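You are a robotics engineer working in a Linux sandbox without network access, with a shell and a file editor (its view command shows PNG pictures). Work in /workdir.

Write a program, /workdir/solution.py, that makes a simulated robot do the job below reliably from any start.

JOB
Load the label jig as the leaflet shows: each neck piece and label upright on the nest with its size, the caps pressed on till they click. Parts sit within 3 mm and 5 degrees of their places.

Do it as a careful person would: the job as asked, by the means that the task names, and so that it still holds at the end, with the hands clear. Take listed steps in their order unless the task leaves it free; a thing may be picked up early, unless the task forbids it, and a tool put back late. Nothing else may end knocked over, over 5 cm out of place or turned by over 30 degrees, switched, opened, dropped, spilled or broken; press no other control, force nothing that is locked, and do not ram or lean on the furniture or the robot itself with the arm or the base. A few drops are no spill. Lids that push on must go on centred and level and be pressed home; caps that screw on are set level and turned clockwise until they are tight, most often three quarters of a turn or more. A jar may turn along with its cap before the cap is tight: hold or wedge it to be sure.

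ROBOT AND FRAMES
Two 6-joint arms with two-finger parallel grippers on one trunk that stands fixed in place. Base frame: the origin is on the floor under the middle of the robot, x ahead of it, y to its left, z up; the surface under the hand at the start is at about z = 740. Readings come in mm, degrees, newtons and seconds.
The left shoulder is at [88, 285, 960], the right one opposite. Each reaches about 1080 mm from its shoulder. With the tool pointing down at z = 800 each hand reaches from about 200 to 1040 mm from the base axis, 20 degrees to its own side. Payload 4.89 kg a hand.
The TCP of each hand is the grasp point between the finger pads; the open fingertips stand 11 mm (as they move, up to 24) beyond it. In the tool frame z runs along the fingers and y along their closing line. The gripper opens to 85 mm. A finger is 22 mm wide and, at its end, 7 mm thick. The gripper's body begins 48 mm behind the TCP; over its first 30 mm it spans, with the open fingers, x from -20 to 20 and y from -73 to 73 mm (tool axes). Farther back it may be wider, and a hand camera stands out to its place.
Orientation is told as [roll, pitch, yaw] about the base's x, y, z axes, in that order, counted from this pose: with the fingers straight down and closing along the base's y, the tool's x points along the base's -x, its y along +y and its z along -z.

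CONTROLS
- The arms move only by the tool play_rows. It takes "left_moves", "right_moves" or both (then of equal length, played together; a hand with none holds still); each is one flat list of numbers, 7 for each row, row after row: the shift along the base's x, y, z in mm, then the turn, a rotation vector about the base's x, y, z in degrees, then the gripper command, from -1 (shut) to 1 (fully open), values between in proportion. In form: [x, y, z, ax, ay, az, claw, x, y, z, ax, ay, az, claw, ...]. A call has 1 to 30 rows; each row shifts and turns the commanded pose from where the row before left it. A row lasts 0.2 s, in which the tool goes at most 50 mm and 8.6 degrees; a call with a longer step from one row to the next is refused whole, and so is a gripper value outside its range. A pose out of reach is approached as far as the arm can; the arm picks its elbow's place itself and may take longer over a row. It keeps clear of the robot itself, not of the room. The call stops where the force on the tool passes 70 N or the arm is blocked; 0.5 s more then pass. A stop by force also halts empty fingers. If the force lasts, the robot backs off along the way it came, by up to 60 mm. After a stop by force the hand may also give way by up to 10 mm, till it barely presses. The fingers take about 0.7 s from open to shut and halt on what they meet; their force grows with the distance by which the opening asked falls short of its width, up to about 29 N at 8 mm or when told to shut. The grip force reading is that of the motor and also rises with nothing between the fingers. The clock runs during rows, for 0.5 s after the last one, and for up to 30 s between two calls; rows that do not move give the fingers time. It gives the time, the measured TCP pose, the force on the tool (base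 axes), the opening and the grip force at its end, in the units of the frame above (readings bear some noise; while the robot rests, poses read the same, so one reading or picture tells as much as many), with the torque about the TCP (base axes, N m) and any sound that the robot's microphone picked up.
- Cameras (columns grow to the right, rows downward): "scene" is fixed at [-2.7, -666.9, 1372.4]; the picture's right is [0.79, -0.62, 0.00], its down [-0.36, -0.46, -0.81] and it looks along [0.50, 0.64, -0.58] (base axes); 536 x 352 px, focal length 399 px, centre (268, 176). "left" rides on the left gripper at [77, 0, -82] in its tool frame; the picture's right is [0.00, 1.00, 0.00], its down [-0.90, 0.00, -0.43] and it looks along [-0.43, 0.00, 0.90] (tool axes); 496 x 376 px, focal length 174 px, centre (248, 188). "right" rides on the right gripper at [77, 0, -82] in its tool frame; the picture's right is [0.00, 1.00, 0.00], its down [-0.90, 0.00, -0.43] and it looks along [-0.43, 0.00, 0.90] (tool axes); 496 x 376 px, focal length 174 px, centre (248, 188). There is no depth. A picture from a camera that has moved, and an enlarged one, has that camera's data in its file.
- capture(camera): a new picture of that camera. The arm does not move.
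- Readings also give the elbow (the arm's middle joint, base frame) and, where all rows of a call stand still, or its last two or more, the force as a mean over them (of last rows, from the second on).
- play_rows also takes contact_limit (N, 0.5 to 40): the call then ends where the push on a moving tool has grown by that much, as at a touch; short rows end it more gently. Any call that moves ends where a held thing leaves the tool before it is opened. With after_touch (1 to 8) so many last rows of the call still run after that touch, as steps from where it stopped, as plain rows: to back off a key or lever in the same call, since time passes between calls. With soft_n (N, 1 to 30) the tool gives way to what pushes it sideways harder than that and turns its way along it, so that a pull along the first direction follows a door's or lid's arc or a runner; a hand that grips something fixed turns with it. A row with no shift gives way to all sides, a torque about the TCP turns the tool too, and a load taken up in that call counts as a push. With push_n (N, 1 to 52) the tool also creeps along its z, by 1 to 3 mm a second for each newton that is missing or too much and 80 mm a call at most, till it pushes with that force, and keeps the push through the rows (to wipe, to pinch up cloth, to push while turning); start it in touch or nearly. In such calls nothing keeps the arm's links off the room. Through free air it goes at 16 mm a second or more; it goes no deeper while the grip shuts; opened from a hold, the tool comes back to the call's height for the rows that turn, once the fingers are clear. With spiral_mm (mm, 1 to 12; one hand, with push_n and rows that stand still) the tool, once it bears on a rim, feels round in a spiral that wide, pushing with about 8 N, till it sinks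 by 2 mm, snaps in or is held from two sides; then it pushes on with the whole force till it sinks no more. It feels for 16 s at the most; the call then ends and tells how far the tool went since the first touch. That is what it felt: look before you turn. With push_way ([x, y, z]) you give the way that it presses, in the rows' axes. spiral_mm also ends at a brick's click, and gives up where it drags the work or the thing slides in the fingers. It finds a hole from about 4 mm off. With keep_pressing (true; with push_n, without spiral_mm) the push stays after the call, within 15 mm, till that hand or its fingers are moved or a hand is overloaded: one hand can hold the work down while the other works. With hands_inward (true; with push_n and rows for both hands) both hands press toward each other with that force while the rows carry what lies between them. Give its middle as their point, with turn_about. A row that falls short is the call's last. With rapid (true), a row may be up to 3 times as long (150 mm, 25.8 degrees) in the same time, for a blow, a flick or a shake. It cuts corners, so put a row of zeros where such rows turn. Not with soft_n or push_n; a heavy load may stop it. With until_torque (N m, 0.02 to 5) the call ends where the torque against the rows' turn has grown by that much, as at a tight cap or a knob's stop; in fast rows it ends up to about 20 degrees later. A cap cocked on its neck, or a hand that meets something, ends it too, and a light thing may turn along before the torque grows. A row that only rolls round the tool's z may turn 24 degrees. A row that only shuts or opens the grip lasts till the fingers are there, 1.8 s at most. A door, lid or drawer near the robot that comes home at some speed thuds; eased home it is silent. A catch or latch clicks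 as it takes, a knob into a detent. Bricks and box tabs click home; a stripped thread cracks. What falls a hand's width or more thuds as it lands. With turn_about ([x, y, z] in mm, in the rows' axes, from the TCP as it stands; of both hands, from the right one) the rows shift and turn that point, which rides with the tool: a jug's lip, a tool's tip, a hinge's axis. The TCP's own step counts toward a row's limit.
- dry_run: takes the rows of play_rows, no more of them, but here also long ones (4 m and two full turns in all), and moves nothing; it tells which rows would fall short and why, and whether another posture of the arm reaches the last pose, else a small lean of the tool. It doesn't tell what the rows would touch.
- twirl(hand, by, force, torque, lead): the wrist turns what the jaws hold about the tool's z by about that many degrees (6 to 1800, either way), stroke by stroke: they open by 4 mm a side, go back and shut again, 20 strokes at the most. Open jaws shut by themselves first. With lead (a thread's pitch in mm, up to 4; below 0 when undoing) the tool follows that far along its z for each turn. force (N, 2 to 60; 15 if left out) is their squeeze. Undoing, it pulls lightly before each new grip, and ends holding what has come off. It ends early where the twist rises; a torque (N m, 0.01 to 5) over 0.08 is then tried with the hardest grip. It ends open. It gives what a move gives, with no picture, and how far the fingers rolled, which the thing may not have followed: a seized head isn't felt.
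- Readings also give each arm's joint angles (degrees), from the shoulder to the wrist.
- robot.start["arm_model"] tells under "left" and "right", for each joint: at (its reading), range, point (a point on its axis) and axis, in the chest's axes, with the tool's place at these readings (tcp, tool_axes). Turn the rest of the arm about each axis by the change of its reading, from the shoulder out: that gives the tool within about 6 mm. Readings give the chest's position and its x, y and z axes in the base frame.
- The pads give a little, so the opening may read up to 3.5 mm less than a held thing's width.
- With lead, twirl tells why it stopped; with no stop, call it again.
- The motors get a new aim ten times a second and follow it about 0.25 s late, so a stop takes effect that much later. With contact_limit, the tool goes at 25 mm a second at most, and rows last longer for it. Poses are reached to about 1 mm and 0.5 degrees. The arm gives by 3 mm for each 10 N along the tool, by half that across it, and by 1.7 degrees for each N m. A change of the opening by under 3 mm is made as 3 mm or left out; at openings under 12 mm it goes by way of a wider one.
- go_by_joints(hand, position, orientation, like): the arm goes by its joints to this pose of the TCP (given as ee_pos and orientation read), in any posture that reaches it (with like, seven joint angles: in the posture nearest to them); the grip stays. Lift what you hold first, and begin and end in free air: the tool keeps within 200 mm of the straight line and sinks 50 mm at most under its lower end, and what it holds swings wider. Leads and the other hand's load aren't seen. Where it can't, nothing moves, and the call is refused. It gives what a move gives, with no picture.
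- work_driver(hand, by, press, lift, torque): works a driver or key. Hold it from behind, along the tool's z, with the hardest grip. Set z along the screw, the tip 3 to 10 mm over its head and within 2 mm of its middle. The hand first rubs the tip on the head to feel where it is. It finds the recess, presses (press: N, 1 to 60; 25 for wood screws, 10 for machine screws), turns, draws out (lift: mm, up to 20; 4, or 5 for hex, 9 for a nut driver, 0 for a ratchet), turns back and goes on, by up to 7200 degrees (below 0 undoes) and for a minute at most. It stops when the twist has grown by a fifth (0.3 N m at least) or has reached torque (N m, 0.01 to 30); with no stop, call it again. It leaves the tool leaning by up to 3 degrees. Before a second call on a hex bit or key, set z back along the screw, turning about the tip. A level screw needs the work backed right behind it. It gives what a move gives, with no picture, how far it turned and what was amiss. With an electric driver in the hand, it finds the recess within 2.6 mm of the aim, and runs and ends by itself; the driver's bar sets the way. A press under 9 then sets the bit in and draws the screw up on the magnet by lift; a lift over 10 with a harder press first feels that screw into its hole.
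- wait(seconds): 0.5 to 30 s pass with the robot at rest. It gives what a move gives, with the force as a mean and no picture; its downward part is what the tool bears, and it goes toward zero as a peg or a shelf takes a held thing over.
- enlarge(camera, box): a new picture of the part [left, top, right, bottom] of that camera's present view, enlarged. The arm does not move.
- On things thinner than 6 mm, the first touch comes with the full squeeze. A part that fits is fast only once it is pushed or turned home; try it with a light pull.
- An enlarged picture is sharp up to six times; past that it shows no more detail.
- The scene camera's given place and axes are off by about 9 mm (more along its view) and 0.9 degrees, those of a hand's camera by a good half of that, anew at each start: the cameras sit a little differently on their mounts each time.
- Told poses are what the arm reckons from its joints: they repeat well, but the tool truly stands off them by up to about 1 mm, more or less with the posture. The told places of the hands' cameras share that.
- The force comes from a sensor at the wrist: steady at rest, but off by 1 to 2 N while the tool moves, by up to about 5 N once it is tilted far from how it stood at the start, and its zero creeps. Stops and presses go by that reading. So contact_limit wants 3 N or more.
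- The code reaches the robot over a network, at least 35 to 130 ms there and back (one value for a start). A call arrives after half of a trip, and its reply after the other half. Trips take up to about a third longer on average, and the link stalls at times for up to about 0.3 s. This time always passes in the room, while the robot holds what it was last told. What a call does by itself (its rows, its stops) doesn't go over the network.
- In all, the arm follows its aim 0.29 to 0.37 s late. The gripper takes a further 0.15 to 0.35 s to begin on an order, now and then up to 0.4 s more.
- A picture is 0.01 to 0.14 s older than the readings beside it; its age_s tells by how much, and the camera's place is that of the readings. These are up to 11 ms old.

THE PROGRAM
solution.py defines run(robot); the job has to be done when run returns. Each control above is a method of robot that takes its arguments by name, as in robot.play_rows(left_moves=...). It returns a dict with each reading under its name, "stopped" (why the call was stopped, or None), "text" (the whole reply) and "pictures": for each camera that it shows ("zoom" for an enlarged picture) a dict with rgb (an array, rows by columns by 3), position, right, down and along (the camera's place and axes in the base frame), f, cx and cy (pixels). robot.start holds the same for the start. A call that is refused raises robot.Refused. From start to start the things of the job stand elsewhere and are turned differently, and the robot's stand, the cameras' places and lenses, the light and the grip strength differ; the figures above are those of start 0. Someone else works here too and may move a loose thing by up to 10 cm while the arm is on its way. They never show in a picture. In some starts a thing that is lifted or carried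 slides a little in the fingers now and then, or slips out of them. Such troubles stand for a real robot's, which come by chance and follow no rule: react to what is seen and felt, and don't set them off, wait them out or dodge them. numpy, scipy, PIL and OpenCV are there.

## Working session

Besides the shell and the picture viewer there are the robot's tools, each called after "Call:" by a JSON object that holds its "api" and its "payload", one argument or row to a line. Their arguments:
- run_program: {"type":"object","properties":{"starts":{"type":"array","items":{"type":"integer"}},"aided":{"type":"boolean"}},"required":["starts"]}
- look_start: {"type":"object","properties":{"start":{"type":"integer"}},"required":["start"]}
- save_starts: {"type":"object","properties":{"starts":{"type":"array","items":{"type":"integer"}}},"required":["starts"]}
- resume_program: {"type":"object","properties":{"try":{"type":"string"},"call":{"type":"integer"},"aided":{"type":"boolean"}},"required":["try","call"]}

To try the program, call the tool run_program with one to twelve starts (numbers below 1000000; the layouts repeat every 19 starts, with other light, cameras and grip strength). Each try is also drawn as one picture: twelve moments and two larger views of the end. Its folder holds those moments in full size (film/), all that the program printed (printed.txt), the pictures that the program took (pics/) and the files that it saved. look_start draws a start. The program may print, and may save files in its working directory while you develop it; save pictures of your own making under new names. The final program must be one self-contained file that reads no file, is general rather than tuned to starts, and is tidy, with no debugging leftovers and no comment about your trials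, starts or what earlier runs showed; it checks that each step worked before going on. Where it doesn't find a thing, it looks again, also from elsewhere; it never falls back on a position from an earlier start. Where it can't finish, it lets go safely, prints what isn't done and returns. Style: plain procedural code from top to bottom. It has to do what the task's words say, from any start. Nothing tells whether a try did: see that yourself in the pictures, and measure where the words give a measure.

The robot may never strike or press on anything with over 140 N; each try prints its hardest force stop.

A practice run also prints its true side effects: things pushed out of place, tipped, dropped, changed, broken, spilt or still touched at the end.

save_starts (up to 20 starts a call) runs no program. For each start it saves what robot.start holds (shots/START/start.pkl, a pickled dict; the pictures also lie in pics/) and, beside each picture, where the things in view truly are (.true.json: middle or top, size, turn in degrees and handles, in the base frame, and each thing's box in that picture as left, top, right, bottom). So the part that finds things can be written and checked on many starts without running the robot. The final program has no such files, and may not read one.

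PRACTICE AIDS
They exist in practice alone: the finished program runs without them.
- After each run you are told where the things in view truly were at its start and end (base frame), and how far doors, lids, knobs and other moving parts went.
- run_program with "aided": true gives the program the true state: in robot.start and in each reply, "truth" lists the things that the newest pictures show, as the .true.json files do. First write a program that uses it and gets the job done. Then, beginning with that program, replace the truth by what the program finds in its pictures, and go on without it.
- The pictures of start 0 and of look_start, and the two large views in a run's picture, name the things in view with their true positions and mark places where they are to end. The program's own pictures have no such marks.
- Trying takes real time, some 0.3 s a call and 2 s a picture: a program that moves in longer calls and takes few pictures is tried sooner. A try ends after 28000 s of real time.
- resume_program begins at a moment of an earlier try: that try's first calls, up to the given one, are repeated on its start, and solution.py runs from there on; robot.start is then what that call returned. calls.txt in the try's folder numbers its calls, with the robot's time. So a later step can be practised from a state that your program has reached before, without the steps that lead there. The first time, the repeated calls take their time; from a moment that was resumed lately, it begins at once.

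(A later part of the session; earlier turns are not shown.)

```bash
cd /workdir && cat src/a_base.py
```

```text
"""Load the label jig: pads, neck pieces, window guides, clamp caps, labels.

Poses are 4 x 4 matrices in the base frame (mm). A hand's frame lies at its TCP, with z from the
fingertips to the wrist and y along the closing line. A part's frame lies in the middle of its
underside, with z up and y across the edges that the fingers pinch.
"""
import itertools
import re

import cv2
import numpy as np
from scipy import ndimage
from scipy.optimize import least_squares
from scipy.spatial.transform import Rotation

SIDE = {"left": 1, "right": -1}
SIZE_HUES = {"S": 47, "M": 218, "L": 3, "XL": 130}

# The jig, in its own frame: origin in the middle of its top, x away from the robot.
TABLE_Z = 740.0
PLATE_HEIGHT = 12.0
STICKERS = [(8, 60), (8, -60), (-82, 60), (-82, -60)]
STICKER_TO_NEST = 44.0
STICKER_TO_WINDOW = 43.0
POST_Y = 124.0
POST_TOP = 22.0

CAMERA_IN_HAND = np.array([-77.0, 0.0, 82.0])
WIDE_BOX = [112, 0, 384, 206]
SAFE_Z = 826.0
STILL = [0.0] * 6

world = {}


class Trouble(Exception):
    """A step that could not be done."""


# ---------------------------------------------------------------- poses

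def pose(x=0.0, y=0.0, z=0.0, yaw=0.0, pitch=0.0, roll=0.0):
    T = np.eye(4)
    T[:3, :3] = Rotation.from_euler("xyz", [roll, pitch, yaw], degrees=True).as_matrix()
    T[:3, 3] = x, y, z
    return T


def inverse(T):
    return np.linalg.inv(T)


def carry(T, points):
    """Points of the frame T, told in the frame that T is told in."""
    return np.asarray(points, float) @ T[:3, :3].T + T[:3, 3]


def yaw_of(T):
    return float(np.degrees(np.arctan2(T[1, 0], T[0, 0])))


def pitch_of(T):
    return float(np.degrees(np.arcsin(np.clip(-T[2, 0], -1, 1))))


def tilt_of(T):
    return float(np.degrees(np.arccos(np.clip(T[2, 2], -1, 1))))


def wrap(angle, period=360):
    return (angle + period / 2) % period - period / 2


def raised(T, by):
    return pose(z=by) @ T


def at_height(T, z):
    return raised(T, z - T[2, 3])


def levelled(T):
    return pose(*T[:3, 3], yaw_of(T))


def apart(A, B):
    """Level distance between two poses."""
    return float(np.hypot(*(A[:2, 3] - B[:2, 3])))


# ---------------------------------------------------------------- moving

def reading(hand, name):
    return world["reply"][hand + "_" + name]


def hand_pose(hand):
    roll, pitch, yaw = reading(hand, "orientation")
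    return pose(*reading(hand, "ee_pos"), yaw, pitch, roll)


def finger_reach(gap):
    """How far the fingertips stand beyond the TCP at this opening."""
    return float(np.interp(gap, [0, 18, 30, 40, 50, 60, 70, 85],
                           [24.2, 24.5, 23.8, 22.7, 21.2, 19.1, 16.4, 11.2]))


def rows_between(A, B, step, turn_step=8):
    """Equal rows from A to B. A long turn about the vertical goes by way of yaw 0."""
    swing = yaw_of(B) - yaw_of(A)
    if abs(swing) > 170:
        middle = pose(*(A[:3, 3] + B[:3, 3]) / 2, yaw_of(A) + swing / 2, (pitch_of(A) + pitch_of(B)) / 2)
        return rows_between(A, middle, step, turn_step) + rows_between(middle, B, step, turn_step)
    shift = B[:3, 3] - A[:3, 3]
    turn = Rotation.from_matrix(B[:3, :3] @ A[:3, :3].T).as_rotvec(degrees=True)
    count = int(max(1, np.ceil(np.linalg.norm(shift) / step), np.ceil(np.linalg.norm(turn) / turn_step)))
    return [[*(shift / count), *(turn / count)]] * count


def rows_through(hand, waypoints, step, turn_step=8):
    starts = [hand_pose(hand), *waypoints]
    return [row for A, B in zip(starts, waypoints) for row in rows_between(A, B, step, turn_step)]


def with_claw(hand, rows):
    claw = np.clip(world["gap"][hand] / 42.5 - 1, -1, 1)
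    return {hand + "_moves": [float(v) for row in rows for v in (*row, claw)]}


def play(hand, rows, **options):
    """Play rows of six numbers at the hand's present opening. Tells why they stopped, if they did."""
    for first in range(0, len(rows), 30):
        reply = world["reply"] = world["robot"].play_rows(**with_claw(hand, rows[first:first + 30]), **options)
        world["clicks"] += bool(re.search(r"heard[^\n]*(snap|click)", reply["text"]))
        if reply["stopped"]:
            world["slipped"] |= "left the tool" in reply["stopped"]
            return reply["stopped"]
    return None


def move(hand, *waypoints, step=45, **options):
    """Go in straight lines through the waypoints. Tells why it stopped, if it did."""
    return play(hand, rows_through(hand, waypoints, step) + [STILL], **options)


def set_gap(hand, gap):
    world["gap"][hand] = gap
    play(hand, [STILL] * 2)


def rise(hand, by):
    return move(hand, raised(hand_pose(hand), by), step=20)


def lower(hand, goal, beyond=0.0, step=2.5, force=4):
    """Go down gently to the goal and beyond it till something is touched. Tells how high over the goal it ended."""
    waypoints = [raised(goal, 5)] if hand_pose(hand)[2, 3] > goal[2, 3] + 7 else []
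    move(hand, *waypoints, raised(goal, -beyond), step=step, contact_limit=force)
    return hand_pose(hand)[2, 3] - goal[2, 3]


def hand_hull(gap):
    """Balls (x, y, z, radius) that stand for the hand at this opening."""
    tip = -finger_reach(gap)
    fingers = [(x, side * (gap / 2 + out), z, 0) for side in (-1, 1) for x in np.linspace(-11, 11, 5)
               for z in np.arange(tip, 20, 6) for out in (0, 7 if z < tip + 9 else 16)]
    body = [(0, y, z, 20) for y in np.linspace(-1, 1, 5) * (gap / 2 + 11) for z in (45, 70)]
    wrist = [(0, 0, z, 50) for z in range(135, 300, 40)]
    return np.array(fingers + body + wrist + [(*CAMERA_IN_HAND, 28), (-45, 0, 100, 28)])


def obstacle(T, x, y, z, doubt=0.0):
    """A box that spans these ranges of the frame T; doubt is how much smaller the thing may be."""
    ranges = np.array([x, y, z], float)
    return inverse(T @ pose(*ranges.mean(1))), np.ptp(ranges, axis=1) / 2, doubt


def clearances(G, hull, obstacles):
    """How far the hand at G stays from each obstacle."""
    result = []
    for into_box, half, _ in obstacles:
        outside = abs(carry(into_box @ G, hull[:, :3])) - half
        distance = np.linalg.norm(np.maximum(outside, 0), axis=1) + np.minimum(outside.max(1), 0)
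        result.append((distance - hull[:, 3]).min())
    return np.array(result)


def fits(G, hull, obstacles):
    return all(clearances(G, hull, obstacles) > [-doubt for _, _, doubt in obstacles])


def short_rows(hand, rows):
    """The numbers of the rows that the arm could not follow."""
    text = world["robot"].dry_run(**with_claw(hand, rows))["text"]
    return [int(n) for n in re.findall(r"\d+", text.split("(")[0])] if "short" in text else []


def route(hand, *goals):
    """Waypoints that lead up to a safe height, across, and down through the goals; None if there is no way."""
    here, hull = hand_pose(hand), hand_hull(world["gap"][hand])
    long_load = world["held"] is not None and world["held"]["kind"] == "guide"
    for height in (SAFE_Z + 24 * long_load, SAFE_Z + 90):
        up, over = (at_height(T, max(T[2, 3], height)) for T in (here, goals[0]))
        moved, turned = up.copy(), over.copy()
        moved[:3, 3], turned[:3, 3] = over[:3, 3], up[:3, 3]
        for across in ([over], [moved, over], [turned, over]):
            waypoints = [up] * bool(up[2, 3] > here[2, 3] + 1) + across + list(goals)[bool(np.allclose(over, goals[0])):]
            rows = rows_through(hand, waypoints, 200, 40)
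            short = short_rows(hand, rows) if len(rows) <= 30 else [0]
            if len(rows) in short:
                return None
            if not short and all(fits(G, hull, world["furniture"]) for G in poses_along(here, rows)):
                return waypoints
    return None


def poses_along(T, rows):
    for row in rows:
        T = T.copy()
        T[:3, :3] = Rotation.from_rotvec(row[3:], degrees=True).as_matrix() @ T[:3, :3]
        T[:3, 3] += row[:3]
        yield T


def travel(hand, goal, gap=None):
    """Go to the goal by a safe way, and to the opening meanwhile."""
    waypoints = route(hand, goal)
    if not waypoints:
        raise Trouble(f"the {hand} hand does not reach {np.round(goal[:3, 3])}")
    if gap is not None:
        world["gap"][hand] = gap
    stopped = move(hand, *waypoints)
    if stopped or np.linalg.norm(hand_pose(hand)[:3, 3] - goal[:3, 3]) > 6:
        raise Trouble(f"the {hand} hand stopped on its way ({stopped or 'it fell short'})")


def park(hand):
    travel(hand, pose(430, world["room"][1, 3] + SIDE[hand] * 400, 1020))


# ---------------------------------------------------------------- pictures

def mounted(picture, mount):
    """The camera's pose, corrected by its mount's error (mm, then degrees, in camera axes)."""
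    T = np.eye(4)
    T[:3, :3] = np.stack([picture["right"], picture["down"], picture["along"]], 1)
    T[:3, 3] = picture["position"]
    return T @ pose(*mount[:3], mount[5], mount[4], mount[3])


def make_view(picture, camera):
    rgb = np.asarray(picture["rgb"], np.float32) / world["white"][camera]
    view = dict(picture, rgb=rgb, T=mounted(picture, world["mount"][camera]), hand=None)
    if camera in SIDE:
        view.update(hand=hand_pose(camera), gap=reading(camera, "finger_gap"))
    view["free"] = free_pixels(view)
    return view


def project(view, points):
    local = (np.asarray(points, float) - view["T"][:3, 3]) @ view["T"][:3, :3]
    depth = np.maximum(local[..., 2:], 1e-3)
    return local[..., :2] / depth * view["f"] + [view["cx"] - 0.5, view["cy"] - 0.5]


def free_pixels(view):
    """Where the hand's own fingers and body do not hide the scene."""
    free = np.ones(view["rgb"].shape[:2], np.uint8)
    if view["hand"] is not None:
        inner, tip = view["gap"] / 2 - 1, -finger_reach(view["gap"]) - 1.5
        boxes = [((-22, 40), (-75, 75), (47, 60))]
        for s in (-1, 1):
            boxes.append(((-13, 13), (s * inner, s * (inner + 11)), (tip, 20)))
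            boxes.append(((-13, 13), (s * inner, s * (inner + 17)), (tip + 9, 20)))
            boxes.append(((-20, 20), (s * 0.85 * inner, s * 80), (tip + 36, 50)))
        for box in boxes:
            corners = project(view, carry(view["hand"], list(itertools.product(*box))))
            cv2.fillConvexPoly(free, cv2.convexHull(np.round(corners).astype(np.int32)), 0)
    return free.astype(np.float32)


def look(hand, box=WIDE_BOX):
    picture = world["robot"].enlarge(camera=hand, box=[float(v) for v in box])["pictures"]["zoom"]
    return make_view(picture, hand)


def look_at(hand, points, margin=12):
    """An enlarged picture of the smallest part of the camera's view that holds the points."""
    whole = world["lens"][hand]
    whole = dict(whole, T=hand_pose(hand) @ whole["in_hand"] @ pose(*world["mount"][hand][:3]))
    height, width = whole["rgb"].shape[:2]
    pixels = project(whole, points)
    low = np.clip(pixels.min(0) - margin, 0, [width, height])
    high = np.clip(pixels.max(0) + margin, 0, [width, height])
    half = np.array([width, height]) / 2 * np.clip(max((high - low) / [width, height]), 1 / 6, 0.98)
    middle = np.clip((low + high) / 2, half, [width, height] - half)
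    return look(hand, [*(middle - half), *(middle + half)])


def sample(image, pixels):
    pixels = np.asarray(pixels, np.float32)
    return cv2.remap(image, pixels[..., 0], pixels[..., 1], cv2.INTER_LINEAR)


def grid(half, grain):
    return np.arange(-round(half / grain), round(half / grain) + 1) * grain


def top_view(view, frame, half_x, half_y, grain):
    """The plane z = 0 of the frame as seen from above: colours, where they are valid, and places."""
    x, y = np.meshgrid(grid(half_x, grain), grid(half_y, grain), indexing="ij")
    places = carry(frame, np.stack([x, y, 0 * x], -1))
    pixels = project(view, places)
    return sample(view["rgb"], pixels), sample(view["free"], pixels) > 0.99, places


def hue_saturation(rgb):
    hsv = cv2.cvtColor(np.asarray(rgb, np.float32), cv2.COLOR_RGB2HSV)
    return hsv[..., 0], hsv[..., 1]


def ramp(value, low, high):
    return np.clip((value - low) / (high - low), 0, 1)


def in_box(x, y, half_x, half_y):
    return (abs(x) <= half_x) & (abs(y) <= half_y)


def search(likeness, frame, grain, pattern, radius, yaws, least, spacing):
    """Scores and poses, best first, where a top view matches a pattern.

    pattern(x, y) gives the area that should be alike and the area that should not.
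    """
    x, y = np.meshgrid(grid(radius, grain), grid(radius, grain), indexing="ij")
    best = np.full(likeness.shape, -1.0, np.float32)
    best_yaw = np.zeros(likeness.shape)
    for yaw in yaws:
        c, s = np.cos(np.radians(yaw)), np.sin(np.radians(yaw))
        alike, unlike = pattern(c * x + s * y, c * y - s * x)
        kernel = (alike / alike.sum() - unlike / unlike.sum()).astype(np.float32)
        score = cv2.filter2D(likeness.astype(np.float32), -1, kernel, borderType=cv2.BORDER_CONSTANT)
        best_yaw[score > best] = yaw
        best = np.maximum(best, score)
    i, j = np.indices(best.shape)
    x, y = (i - (best.shape[0] - 1) / 2) * grain, (j - (best.shape[1] - 1) / 2) * grain
    found = []
    while best.max() > least and len(found) < 16:
        peak = np.unravel_index(best.argmax(), best.shape)
        found.append((float(best[peak]), frame @ pose(x[peak], y[peak], 0, best_yaw[peak])))
        best[np.hypot(x - x[peak], y - y[peak]) < spacing] = -1
    return found


def camera_over(target, distance, yaw=0.0, pitch=0.0, roll=0.0):
    """The hand's pose that has the target in the middle of the wide picture."""
    T = pose(0, 0, 0, yaw, pitch, roll)
    sight = np.array([0.02, 0.0, -1.0])
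    T[:3, 3] = np.asarray(target) - T[:3, :3] @ (CAMERA_IN_HAND + distance * sight)
    return T


# ---------------------------------------------------------------- the jig and the cameras' mounts

def size_of(rgb, least=0.2):
    """The size that the colourful ones among these pixels stand for, or None."""
    hue, saturation = hue_saturation(np.reshape(rgb, (-1, 1, 3)))
    shares = {size: np.mean((abs(wrap(hue - tone)) < 26) & (saturation > least)) for size, tone in SIZE_HUES.items()}
    size = max(shares, key=shares.get)
    return size if shares[size] > 0.25 else None


def plate_pattern(x, y):
    stickers = sum(in_box(x - sx, y - sy, 9, 25) for sx, sy in STICKERS)
    return stickers, in_box(x + 25, y, 68, 115) & ~(stickers > 0)


def spot_plate(view):
    """The jig's rough pose and the size that each nest's sticker names, or None."""
    area = pose(550, 0, TABLE_Z + PLATE_HEIGHT)
    rgb, valid, _ = top_view(view, area, 350, 500, 2.5)
    colourful = ramp(hue_saturation(rgb)[1], 0.2, 0.4) * valid
    for _, plate in search(colourful, area, 2.5, plate_pattern, 150, range(-60, 61, 3), 0.4, 100):
        sizes = [size_of(top_view(view, plate @ pose(*at), 6, 22, 1)[0]) for at in STICKERS]
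        if set(sizes) == set(SIZE_HUES):
            return plate, sizes
    return None


def find_plate():
    for x, y in ((480, 230), (600, 230), (380, 230), (520, 450)):
        for hand in SIDE:
            travel(hand, pose(x, SIDE[hand] * y, 1080), gap=85)
        for camera in ("left", "right", "scene"):
            found = spot_plate(make_view(world["robot"].capture(camera=camera)["pictures"][camera], camera))
            if found:
                return found
    raise Trouble("the jig was not found")


def has_colour(rgb, index):
    """Which pixels have the colour of a nest's sticker."""
    hue, saturation = hue_saturation(rgb)
    return (abs(wrap(hue - SIZE_HUES[world["sizes"][index]])) < 24) & (saturation > 0.3)


def sticker_middle(view, plate, index, within=28):
    """The middle of a nest's sticker, if the view shows all of it so near to where it should be."""
    grain = 0.3 if within < 50 else 0.6
    rgb, valid, places = top_view(view, plate @ pose(*STICKERS[index]), 9 + within, 25 + within, grain)
    inner = ndimage.binary_erosion(np.ones_like(valid))
    labels, count = ndimage.label(has_colour(rgb, index) & valid)
    for label in np.nonzero(np.bincount(labels.ravel())[1:] > 450 / grain ** 2)[0] + 1:
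        rows, columns = np.nonzero(labels == label)
        hull = cv2.convexHull(np.stack([columns, rows], 1).astype(np.int32))
        patch = cv2.fillConvexPoly(np.zeros(labels.shape, np.uint8), hull, 1) > 0
        short, long = sorted(np.array(cv2.minAreaRect(hull)[1]) * grain)
        whole = abs(long / short - 50 / 18) < 0.3 and abs(long - 50) < 10
        if whole and (valid & inner)[ndimage.binary_dilation(patch, iterations=3)].all():
            return places[patch].mean(0)
    return None


def calibrate(hand, plate):
    """Look at the jig from several sides to learn the camera's mount and where this hand finds the jig."""
    travel(hand, camera_over(carry(plate, [-37, 0, 0]), 260, yaw_of(plate), 5))
    views = [look(hand)]
    plate, world["sizes"] = spot_plate(views[0]) or (plate, world["sizes"])
    for aside, distance, *turn in ((0, 185, 90, 15, 0), (0, 185, 0, 28, 0), (110, 200, 0, 0, 0), (0, 170, 0, 0, 0),
                                   (-110, 200, 0, 0, 0), (0, 185, -90, 15, 0), (0, 240, -90, 0, 0),
                                   (0, 200, 0, 10, 18 * SIDE[hand])):
        turn[0] += yaw_of(plate)
        travel(hand, camera_over(carry(plate, [-37, aside, 0]), distance, *turn))
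        views.append(look_at(hand, carry(plate, list(itertools.product((-100, 26), (-95, 95), [0])))))
    bare, _, _ = top_view(views[0], plate, 90, 130, 2)
    bare = bare[(bare.max(-1) < 235) & (bare.min(-1) > 60)]
    white = np.median(bare / bare.mean(-1, keepdims=True), 0)
    world["white"][hand] = white
    views = [dict(view, rgb=view["rgb"] / white) for view in views]
    guess = [0] * 6 + [*plate[:3, 3], yaw_of(plate)]
    for _ in range(2):
        views = [dict(view, T=mounted(view, guess[:6])) for view in views]
        seen = []
        for view, index in itertools.product(views, range(4)):
            middle = sticker_middle(view, pose(*guess[6:]), index)
            if middle is not None:
                seen.append((view, index, project(view, middle)))
        if len(seen) < 14:
            raise Trouble(f"the {hand} camera sees too little of the jig")

        def misfit(v):
            return np.concatenate([
                project(dict(view, T=mounted(view, v[:6])), carry(pose(*v[6:]), [*STICKERS[index], 0])) - pixel
                for view, index, pixel in seen])
        guess = least_squares(misfit, guess, loss="soft_l1", f_scale=0.5).x
    if np.median(abs(misfit(guess))) > 1:
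        raise Trouble(f"the {hand} camera's views of the jig do not agree")
    world["mount"][hand] = guess[:6]
    world["plate"][hand] = pose(*guess[6:])


def jig_in_place(view, plate):
    """Whether the view shows a corner of a sticker just where it should be."""
    x, y = np.meshgrid(grid(5.5, 0.5), grid(5.5, 0.5), indexing="ij")
    for index, side, end in itertools.product(range(4), (-1, 1), (-1, 1)):
        rgb, valid, _ = top_view(view, plate @ pose(*STICKERS[index]) @ pose(9 * side, 25 * end), 5.5, 5.5, 0.5)
        coloured, outward = has_colour(rgb, index), np.maximum(x * side, y * end)
        if valid.all() and coloured[outward < -1.2].mean() > 0.9 and coloured[outward > 1.2].mean() < 0.04:
            return True
    return False


def follow_jig(hand):
    """Make sure that the jig still stands where it did, and find it anew if not. Tells whether the hand moved."""
    plate = world["plate"][hand]
    known = carry(plate, [(*at, 0) for at in STICKERS])
    if jig_in_place(look_at(hand, known, 45), plate):
        return False
    for aside, distance in ((0, 260), (-110, 320), (110, 320), (0, 400)):
        travel(hand, camera_over(known.mean(0) + [0, aside, 0], distance))
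        view = look(hand)
        middles = [sticker_middle(view, plate, index, 140) for index in range(4)]
        pairs = np.array([(a, b) for a, b in zip(known, middles) if b is not None])
        if len(pairs) < 2:
            continue
        moved = least_squares(lambda v: (carry(pose(*v[:2], 0, v[2]), pairs[:, 0]) - pairs[:, 1]).ravel(), [0] * 3)
        if abs(moved.fun).max() < 1:
            if abs(pairs[:, 0] - pairs[:, 1]).max() > 1.2:
                shift = pose(*moved.x[:2], 0, moved.x[2])
                world["plate"] = {name: shift @ T for name, T in world["plate"].items()}
                for part in world["parts"]:
                    if part["place"] is not None:
                        part["T"] = shift @ part["T"]
            return True
    raise Trouble("the jig is no longer to be seen")


def learn_room():
    """Find the jig, mark out what stands round it, and calibrate both hands."""
    room, world["sizes"] = find_plate()
    stand = room @ pose(150, 0, -PLATE_HEIGHT, pitch=30)
    world.update(room=room, furniture=[obstacle(stand, (0, 100), (-330, 330), (0, 70), 32),
                                       obstacle(stand, (0, 100), (-330, 330), (70, 290), 12),
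                                       obstacle(room, (-5, 150), (-700, -420), (-12, 65), 12),
                                       obstacle(room, (155, 450), (-700, -395), (-12, 130), 12)])
    for _ in range(3):
        try:
            for hand, other in (("right", "left"), ("left", "right")):
                park(other)
                calibrate(hand, room)
            if apart(*world["plate"].values()) < 5:
                return
        except Trouble as trouble:
            print(f"Trying again: {trouble}.")
        room, world["sizes"] = find_plate()
    raise Trouble("the jig could not be measured")


def begin(robot):
    world.clear()
    world.update(robot=robot, reply=robot.start, gap=dict(left=85, right=85), room=pose(), plate={}, lens={},
                 furniture=[], parts=[], tried=[], blocked=[], held=None, slipped=False, clicks=0)
    world["mount"] = {camera: np.zeros(6) for camera in ("left", "right", "scene")}
    world["white"] = {camera: np.ones(3, np.float32) for camera in ("left", "right", "scene")}
    for hand in SIDE:
        picture = robot.start["pictures"][hand]
        world["lens"][hand] = dict(picture, in_hand=inverse(hand_pose(hand)) @ mounted(picture, np.zeros(6)))
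```

```bash
cd /workdir && cat src/b_see.py
```

```text
# ---------------------------------------------------------------- what the parts look like

PAD_HALF = (54.1, 28.05)
NECK_HALF_WIDTH = {"S": 47.5, "M": 49.0, "L": 50.5, "XL": 52.0, None: 49.75}
LABEL_HALF_LENGTH = {"S": 28.1, "M": 28.4, "L": 28.7, "XL": 29.0, None: 28.55}
CAP_RADIUS, CAP_HEIGHT = 9.0, 17.0

# The boxes that each kind of part fills: half length, half width, height.
BULK = {"pad": [(54, 28, 8)], "neck piece": [(50, 27, 2)], "guide": [(135, 22, 3), (15, 7, 21)],
        "cap": [(8.5, 8.5, 17)], "label": [(29, 14, 1)]}
LOOSE_SLACK = (10, 10, 8, 10, 6, 8)


def redness(rgb):
    return ramp(rgb[..., 0] / (rgb[..., 1] + 3), 1.45, 2.1)


def oliveness(rgb):
    red, green, blue = np.moveaxis(rgb + 1, -1, 0)
    return np.minimum(ramp(green / red, 0.8, 0.97), ramp(green / blue, 1.15, 1.55))


def darkness(rgb, width):
    """How much darker each pixel is than what lies round it, for things narrower than width pixels."""
    value = rgb.max(-1).astype(np.float32)
    around = cv2.morphologyEx(value, cv2.MORPH_CLOSE, np.ones((int(width) | 1,) * 2, np.uint8))
    return 1 - (value + 1) / (around + 1)


def likeness(kind, rgb, grain):
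    """How much each pixel, grain mm wide, looks like a part of this kind."""
    if kind == "pad":
        return redness(rgb)
    if kind == "neck piece":
        return oliveness(rgb)
    if kind == "cap":
        return ramp(darkness(rgb, 45 / grain), 0.25, 0.6)
    return darkness(rgb, max(3, 5 / grain)) * (4.5 if kind == "guide" else 2.2)


def in_neck(x, y, grown):
    inside = np.hypot(x / (50 + grown), (y - 27) / (54 + grown)) <= 1
    return inside & (y <= 20 + grown + 7 * (x / 50) ** 2)


def pad_pattern(x, y):
    return in_box(x, y, 53, 27), in_box(x, y, 62, 36) & ~in_box(x, y, 56, 30)


def neck_pattern(x, y):
    return in_neck(x, y, -1), in_neck(x, y, 8) & ~in_neck(x, y, 2)


def label_pattern(x, y):
    return in_box(x, y, 27, 13), in_box(x, y, 36, 22) & ~in_box(x, y, 31, 17)


def knob_pattern(x, y):
    return in_box(x, y, 15, 6.5), in_box(x, y, 28, 18) & ~in_box(x, y, 22, 12)


def cap_pattern(x, y):
    return np.hypot(x, y) < 8, abs(np.hypot(x, y) - 18) < 2.5


# For each kind: its pattern, the pattern's radius, the turns to try, the height of the pattern over
# the underside, the least score of a find and the least distance between two parts.
SEARCH = {
    "pad": (pad_pattern, 74, range(0, 180, 4), 7, 0.55, 45),
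    "neck piece": (neck_pattern, 70, range(0, 360, 5), 1.5, 0.55, 35),
    "guide": (knob_pattern, 34, range(0, 180, 4), 13, 0.72, 30),
    "cap": (cap_pattern, 22, [0], 9, 0.4, 15),
    "label": (label_pattern, 44, range(0, 180, 5), 0, 0.25, 32),
}


def spot(view, kind, centre, half):
    """Rough poses, best first, of the parts of a kind that lie within half of the centre and as high."""
    pattern, radius, yaws, height, least, spacing = SEARCH[kind]
    frame = pose(*centre[:2], centre[2] + height)
    grain = 1.0 if kind in ("guide", "label") else 1.5
    rgb, valid, _ = top_view(view, frame, half + radius, half + radius, grain)
    if kind == "label":
        contrast = np.interp(np.linalg.norm(view["T"][:3, 3] - centre) / view["f"], [0.4, 1], [0.45, 0.2])
        alike = ramp(darkness(rgb, 5 / grain), contrast / 5, contrast) * valid
    else:
        alike = likeness("cap" if kind == "guide" else kind, rgb, grain) * valid
    found = search(alike, frame, grain, pattern, radius, yaws, least, spacing)
    return [raised(T, -height) for _, T in found if apart(T, frame) < half * 1.42]


def trace(corners, spacing, closed=True):
    """Points along a chain of corners, and the chain's direction at each."""
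    corners = np.asarray(corners, float)
    points, tangents = [], []
    for a, b in zip(corners, np.roll(corners, -1, 0) if closed else corners[1:]):
        length = np.linalg.norm(b - a)
        count = max(1, round(length / spacing))
        points += [a + (b - a) * (i + 0.5) / count for i in range(count)]
        tangents += [(b - a) / length] * count
    return np.array(points), np.array(tangents)


def oblong(x0, x1, half_y, z, spacing):
    """The sides of an oblong, anticlockwise and short of its corners."""
    points, tangents = trace([(x0, -half_y, z), (x1, -half_y, z), (x1, half_y, z), (x0, half_y, z)], spacing)
    keep = np.maximum(half_y - abs(points[:, 1]), np.minimum(points[:, 0] - x0, x1 - points[:, 0])) > 2.5
    return points[keep], tangents[keep]


def outline(kind, size, view, T):
    """The part's outline in this view as points and directions in its own frame."""
    if kind == "label":
        return oblong(2.1 - LABEL_HALF_LENGTH[size], LABEL_HALF_LENGTH[size] - 2.1, 12.15, 0.3, 1.5)
    if kind == "guide":
        windows = oblong(27.85, 92.15, 17.2, 3, 3), oblong(-92.15, -27.85, 17.2, 3, 3)
        return [np.concatenate(both) for both in zip(*windows)]
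    if kind == "cap":
        angles = np.radians(np.arange(0, 360, 7.5))
        body = np.array([(r * np.cos(a), r * np.sin(a), z) for a in angles
                         for r, z in ((CAP_RADIUS, 0), (CAP_RADIUS, 15), (8.4, 16.4), (7, CAP_HEIGHT))])
        hull = cv2.convexHull(project(view, carry(T, body)).astype(np.float32), clockwise=True, returnPoints=False)
        return trace(body[hull.ravel()], 0.7)
    if kind == "pad":
        squeezed = min(PAD_HALF[1], view["gap"] / 2)
        (points, tangents), height, rounding = oblong(-PAD_HALF[0], PAD_HALF[0], squeezed, 0, 3), 8.0, 2.4
    else:
        half = NECK_HALF_WIDTH[size]
        rim = [(-half * np.cos(a), 27 - 54 * np.sin(a), 0) for a in np.linspace(0.04, np.pi - 0.04, 50)]
        hem = [(half * u, 20 + 7 * u * u, 0) for u in np.linspace(0.94, -0.94, 40)]
        points, tangents = (np.concatenate(both) for both in zip(trace(rim, 3, False), trace(hem, 3, False)))
        height, rounding = 1.5, 0.75
    outward = np.cross(tangents, [0, 0, 1])
    sight = carry(inverse(T), view["T"][:3, 3]) - points
    slant = np.arctan2((sight * outward).sum(1), sight[:, 2])
    points[:, 2] = np.where(slant > 0, rounding, height - rounding) - rounding * np.sin(slant)
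    return points - outward * (rounding * (1 - np.cos(slant)))[:, None], tangents


def find_edges(view, image, T, points, tangents, reach, line):
    """Look across the outline, reach mm either way, for its edge or for the middle of its dark line.

    Gives the points that are in sight, the pixel found for each, the direction across, the mm in a
    pixel, and whether anything was found there.
    """
    pixels = project(view, carry(T, points))
    along = project(view, carry(T, points + 0.1 * tangents)) - pixels
    across = along[:, ::-1] * [-1, 1] / (np.linalg.norm(along, axis=1, keepdims=True) + 1e-9)
    scale = (carry(T, points) - view["T"][:3, 3]) @ view["T"][:3, 2] / view["f"]
    offsets = grid(reach / np.median(scale) + 4, 0.5)
    rays = pixels[:, None] + across[:, None] * offsets[None, :, None]
    seen = sample(view["free"], rays).min(1) > 0.99
    if line:
        strength = ndimage.gaussian_filter1d(sample(image, rays), max(1.5, 0.9 / np.median(scale)), axis=1)
    else:
        strength = -8 * ndimage.gaussian_filter1d(sample(image, rays), 2.5, axis=1, order=1)
    rows = np.arange(len(points))
    nearness = 1 - 0.4 * (offsets / offsets[-1]) ** 2
    peak = (strength * nearness)[:, 7:-7].argmax(1) + 7
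    near = peak[:, None] + np.arange(-6, 7)
    if line:
        weights = np.maximum(strength[rows[:, None], near] - 0.7 * strength[rows, peak][:, None], 1e-6)
        shift = (weights * offsets[near]).sum(1) / weights.sum(1)
    else:
        colours = sample(view["rgb"], rays)[rows[:, None], near]
        step = colours[:, :2].mean(1) - colours[:, -2:].mean(1)
        inside = ((colours - colours[:, -2:].mean(1)[:, None]) * step[:, None]).sum(-1) / (
            (step ** 2).sum(-1, keepdims=True) + 1e-6)
        shift = offsets[peak] + (np.clip(inside, 0, 1).sum(1) - 6.5) * 0.5
    found = strength[rows, peak] > 0.25
    return [v[seen] for v in (points, pixels + across * shift[:, None], across, scale, found)]


def fit(views, kind, size, T, slack, in_sight=0.6):
    """Refine a part's pose from its outline. slack: how far (mm, degrees) x, y, z, yaw, pitch, roll may be off.

    Gives the pose and the share of the outline in sight that the pictures bear out.
    """
    images = [likeness(kind, view["rgb"], np.linalg.norm(T[:3, 3] - view["T"][:3, 3]) / view["f"])
              for view in views]
    first, change = T, np.zeros(6)
    for reach in (6, 3, 1.2):
        edges = [find_edges(view, image, T, *outline(kind, size, view, T), reach, kind in ("guide", "label"))
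                 for view, image in zip(views, images)]
        found = np.concatenate([edge[4] for edge in edges])
        if found.sum() < 15:
            return first, 0.0

        def misfit(v):
            return np.concatenate([
                ((project(view, carry(first @ pose(*v), points)) - pixels) * across).sum(1) * scale
                for view, (points, pixels, across, scale, _) in zip(views, edges)])[found]

        def cost(v):
            error = misfit(v) / (reach / 5)
            return np.concatenate([np.sign(error) * np.sqrt(np.log1p(error ** 2)) * 0.5, v / slack])
        change = least_squares(cost, change, x_scale=np.minimum(slack, 1)).x
        T = first @ pose(*change)
    whole = sum(len(outline(kind, size, view, T)[0]) for view in views)
    return T, float((abs(misfit(change)) < 0.5).sum() / max(len(found), in_sight * whole))


def best_fit(views, kind, size, starts, slack, in_sight=0.6):
    """The best of the fits from these poses; a good one ends the search."""
    best = starts[0], 0.0
    for start in starts:
        T, support = fit(views, kind, size, start, slack, in_sight)
        if support > best[1] + 0.03:
            best = T, support
        if support > 0.85:
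            break
    return best


def marked_size(view, kind, T):
    """The size that the coloured mark on a neck piece or label names, or None."""
    mark = (pose(-38.5, 10.3, 1.5), 5.5, 5.5) if kind == "neck piece" else (pose(19.6, 0, 0.3), 4.5, 10)
    rgb, valid, _ = top_view(view, T @ mark[0], *mark[1:], 0.4)
    if valid.mean() < 0.4:
        return None
    rgb = rgb[valid]
    if kind == "label":
        return size_of(rgb[rgb.max(-1) >= np.percentile(rgb.max(-1), 25)])
    cloth = np.median(hue_saturation(top_view(view, T @ pose(0, -5, 1.5), 20, 10, 1)[0])[1])
    return size_of(rgb, 1.25 * cloth)


def middle_of(part):
    return carry(part["T"], [0, 0, CAP_HEIGHT / 2 if part["kind"] == "cap" else 0])


def look_at_part(hand, kind, T, around=12):
    x, y, z = np.max(BULK[kind], 0)
    return look_at(hand, carry(T, list(itertools.product((-x - around, x + around), (-y - around, y + around), (0, z)))))


def bore_showing(views, T):
    """How much darker the bore is than its rim in the view that faces the cap's open end best; 0.2 if none does."""
    facing = [-carry(inverse(T), view["T"][:3, 3])[2] / np.linalg.norm(view["T"][:3, 3] - T[:3, 3]) for view in views]
    contrasts = []
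    for view in (view for view, cosine in zip(views, facing) if cosine > max(0.2, 0.7 * max(facing))):
        value = top_view(view, T, 7, 7, 0.25)[0].max(-1)
        radius = np.hypot(*np.meshgrid(grid(7, 0.25), grid(7, 0.25)))
        contrasts.append(1 - np.percentile(value[radius < 3.3], 30) / np.percentile(value[abs(radius - 6) < 1], 30))
    return max(contrasts, default=0.2)


def fit_cap(views, middle):
    """The pose of a cap, whether it stands, lies or is upside down, and how well the views bear it out."""
    guesses = [(pose(*middle), (10, 10, 10, 0.01, 1, 1))]
    guesses += [(pose(*middle, yaw, 90), (10, 10, 10, 0.01, 5, 30)) for yaw in range(0, 180, 30)]
    T, support = max((fit(views, "cap", None, T @ pose(z=-CAP_HEIGHT / 2), slack) for T, slack in guesses),
                     key=lambda result: result[1])
    return max(T, T @ pose(z=CAP_HEIGHT, pitch=180), key=lambda T: bore_showing(views, T)), support


def recognise(view, kind, centre, half):
    """The part of this kind that the view shows within half of the centre, or None."""
    for T in spot(view, kind, centre, half)[:2]:
        size = None
        if kind == "cap":
            T, support = fit_cap([view], raised(T, CAP_HEIGHT / 2)[:3, 3])
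        elif kind == "guide":
            T, support = best_fit([view], kind, None, [T @ pose(yaw=yaw) for yaw in (0, -4, 4, -8, 8)], LOOSE_SLACK)
        elif kind == "pad":
            T, support = fit([view], kind, None, T, LOOSE_SLACK)
        else:
            starts = [T @ pose(*shift) for shift in ((0, 0), (4, 0), (-4, 0), (0, 4), (0, -4))]
            T, _ = best_fit([view], kind, None, starts, (10, 10, 1, 10, 1, 1))
            if kind == "label" and not marked_size(view, kind, T):
                T = T @ pose(yaw=180)
            size = marked_size(view, kind, T)
            T, support = fit([view], kind, size, T, LOOSE_SLACK) if size else (T, 0)
        if support > 0.65 and -10 < T[2, 3] - TABLE_Z < 50:
            return dict(kind=kind, size=size, T=T, place=None)
    return None
```

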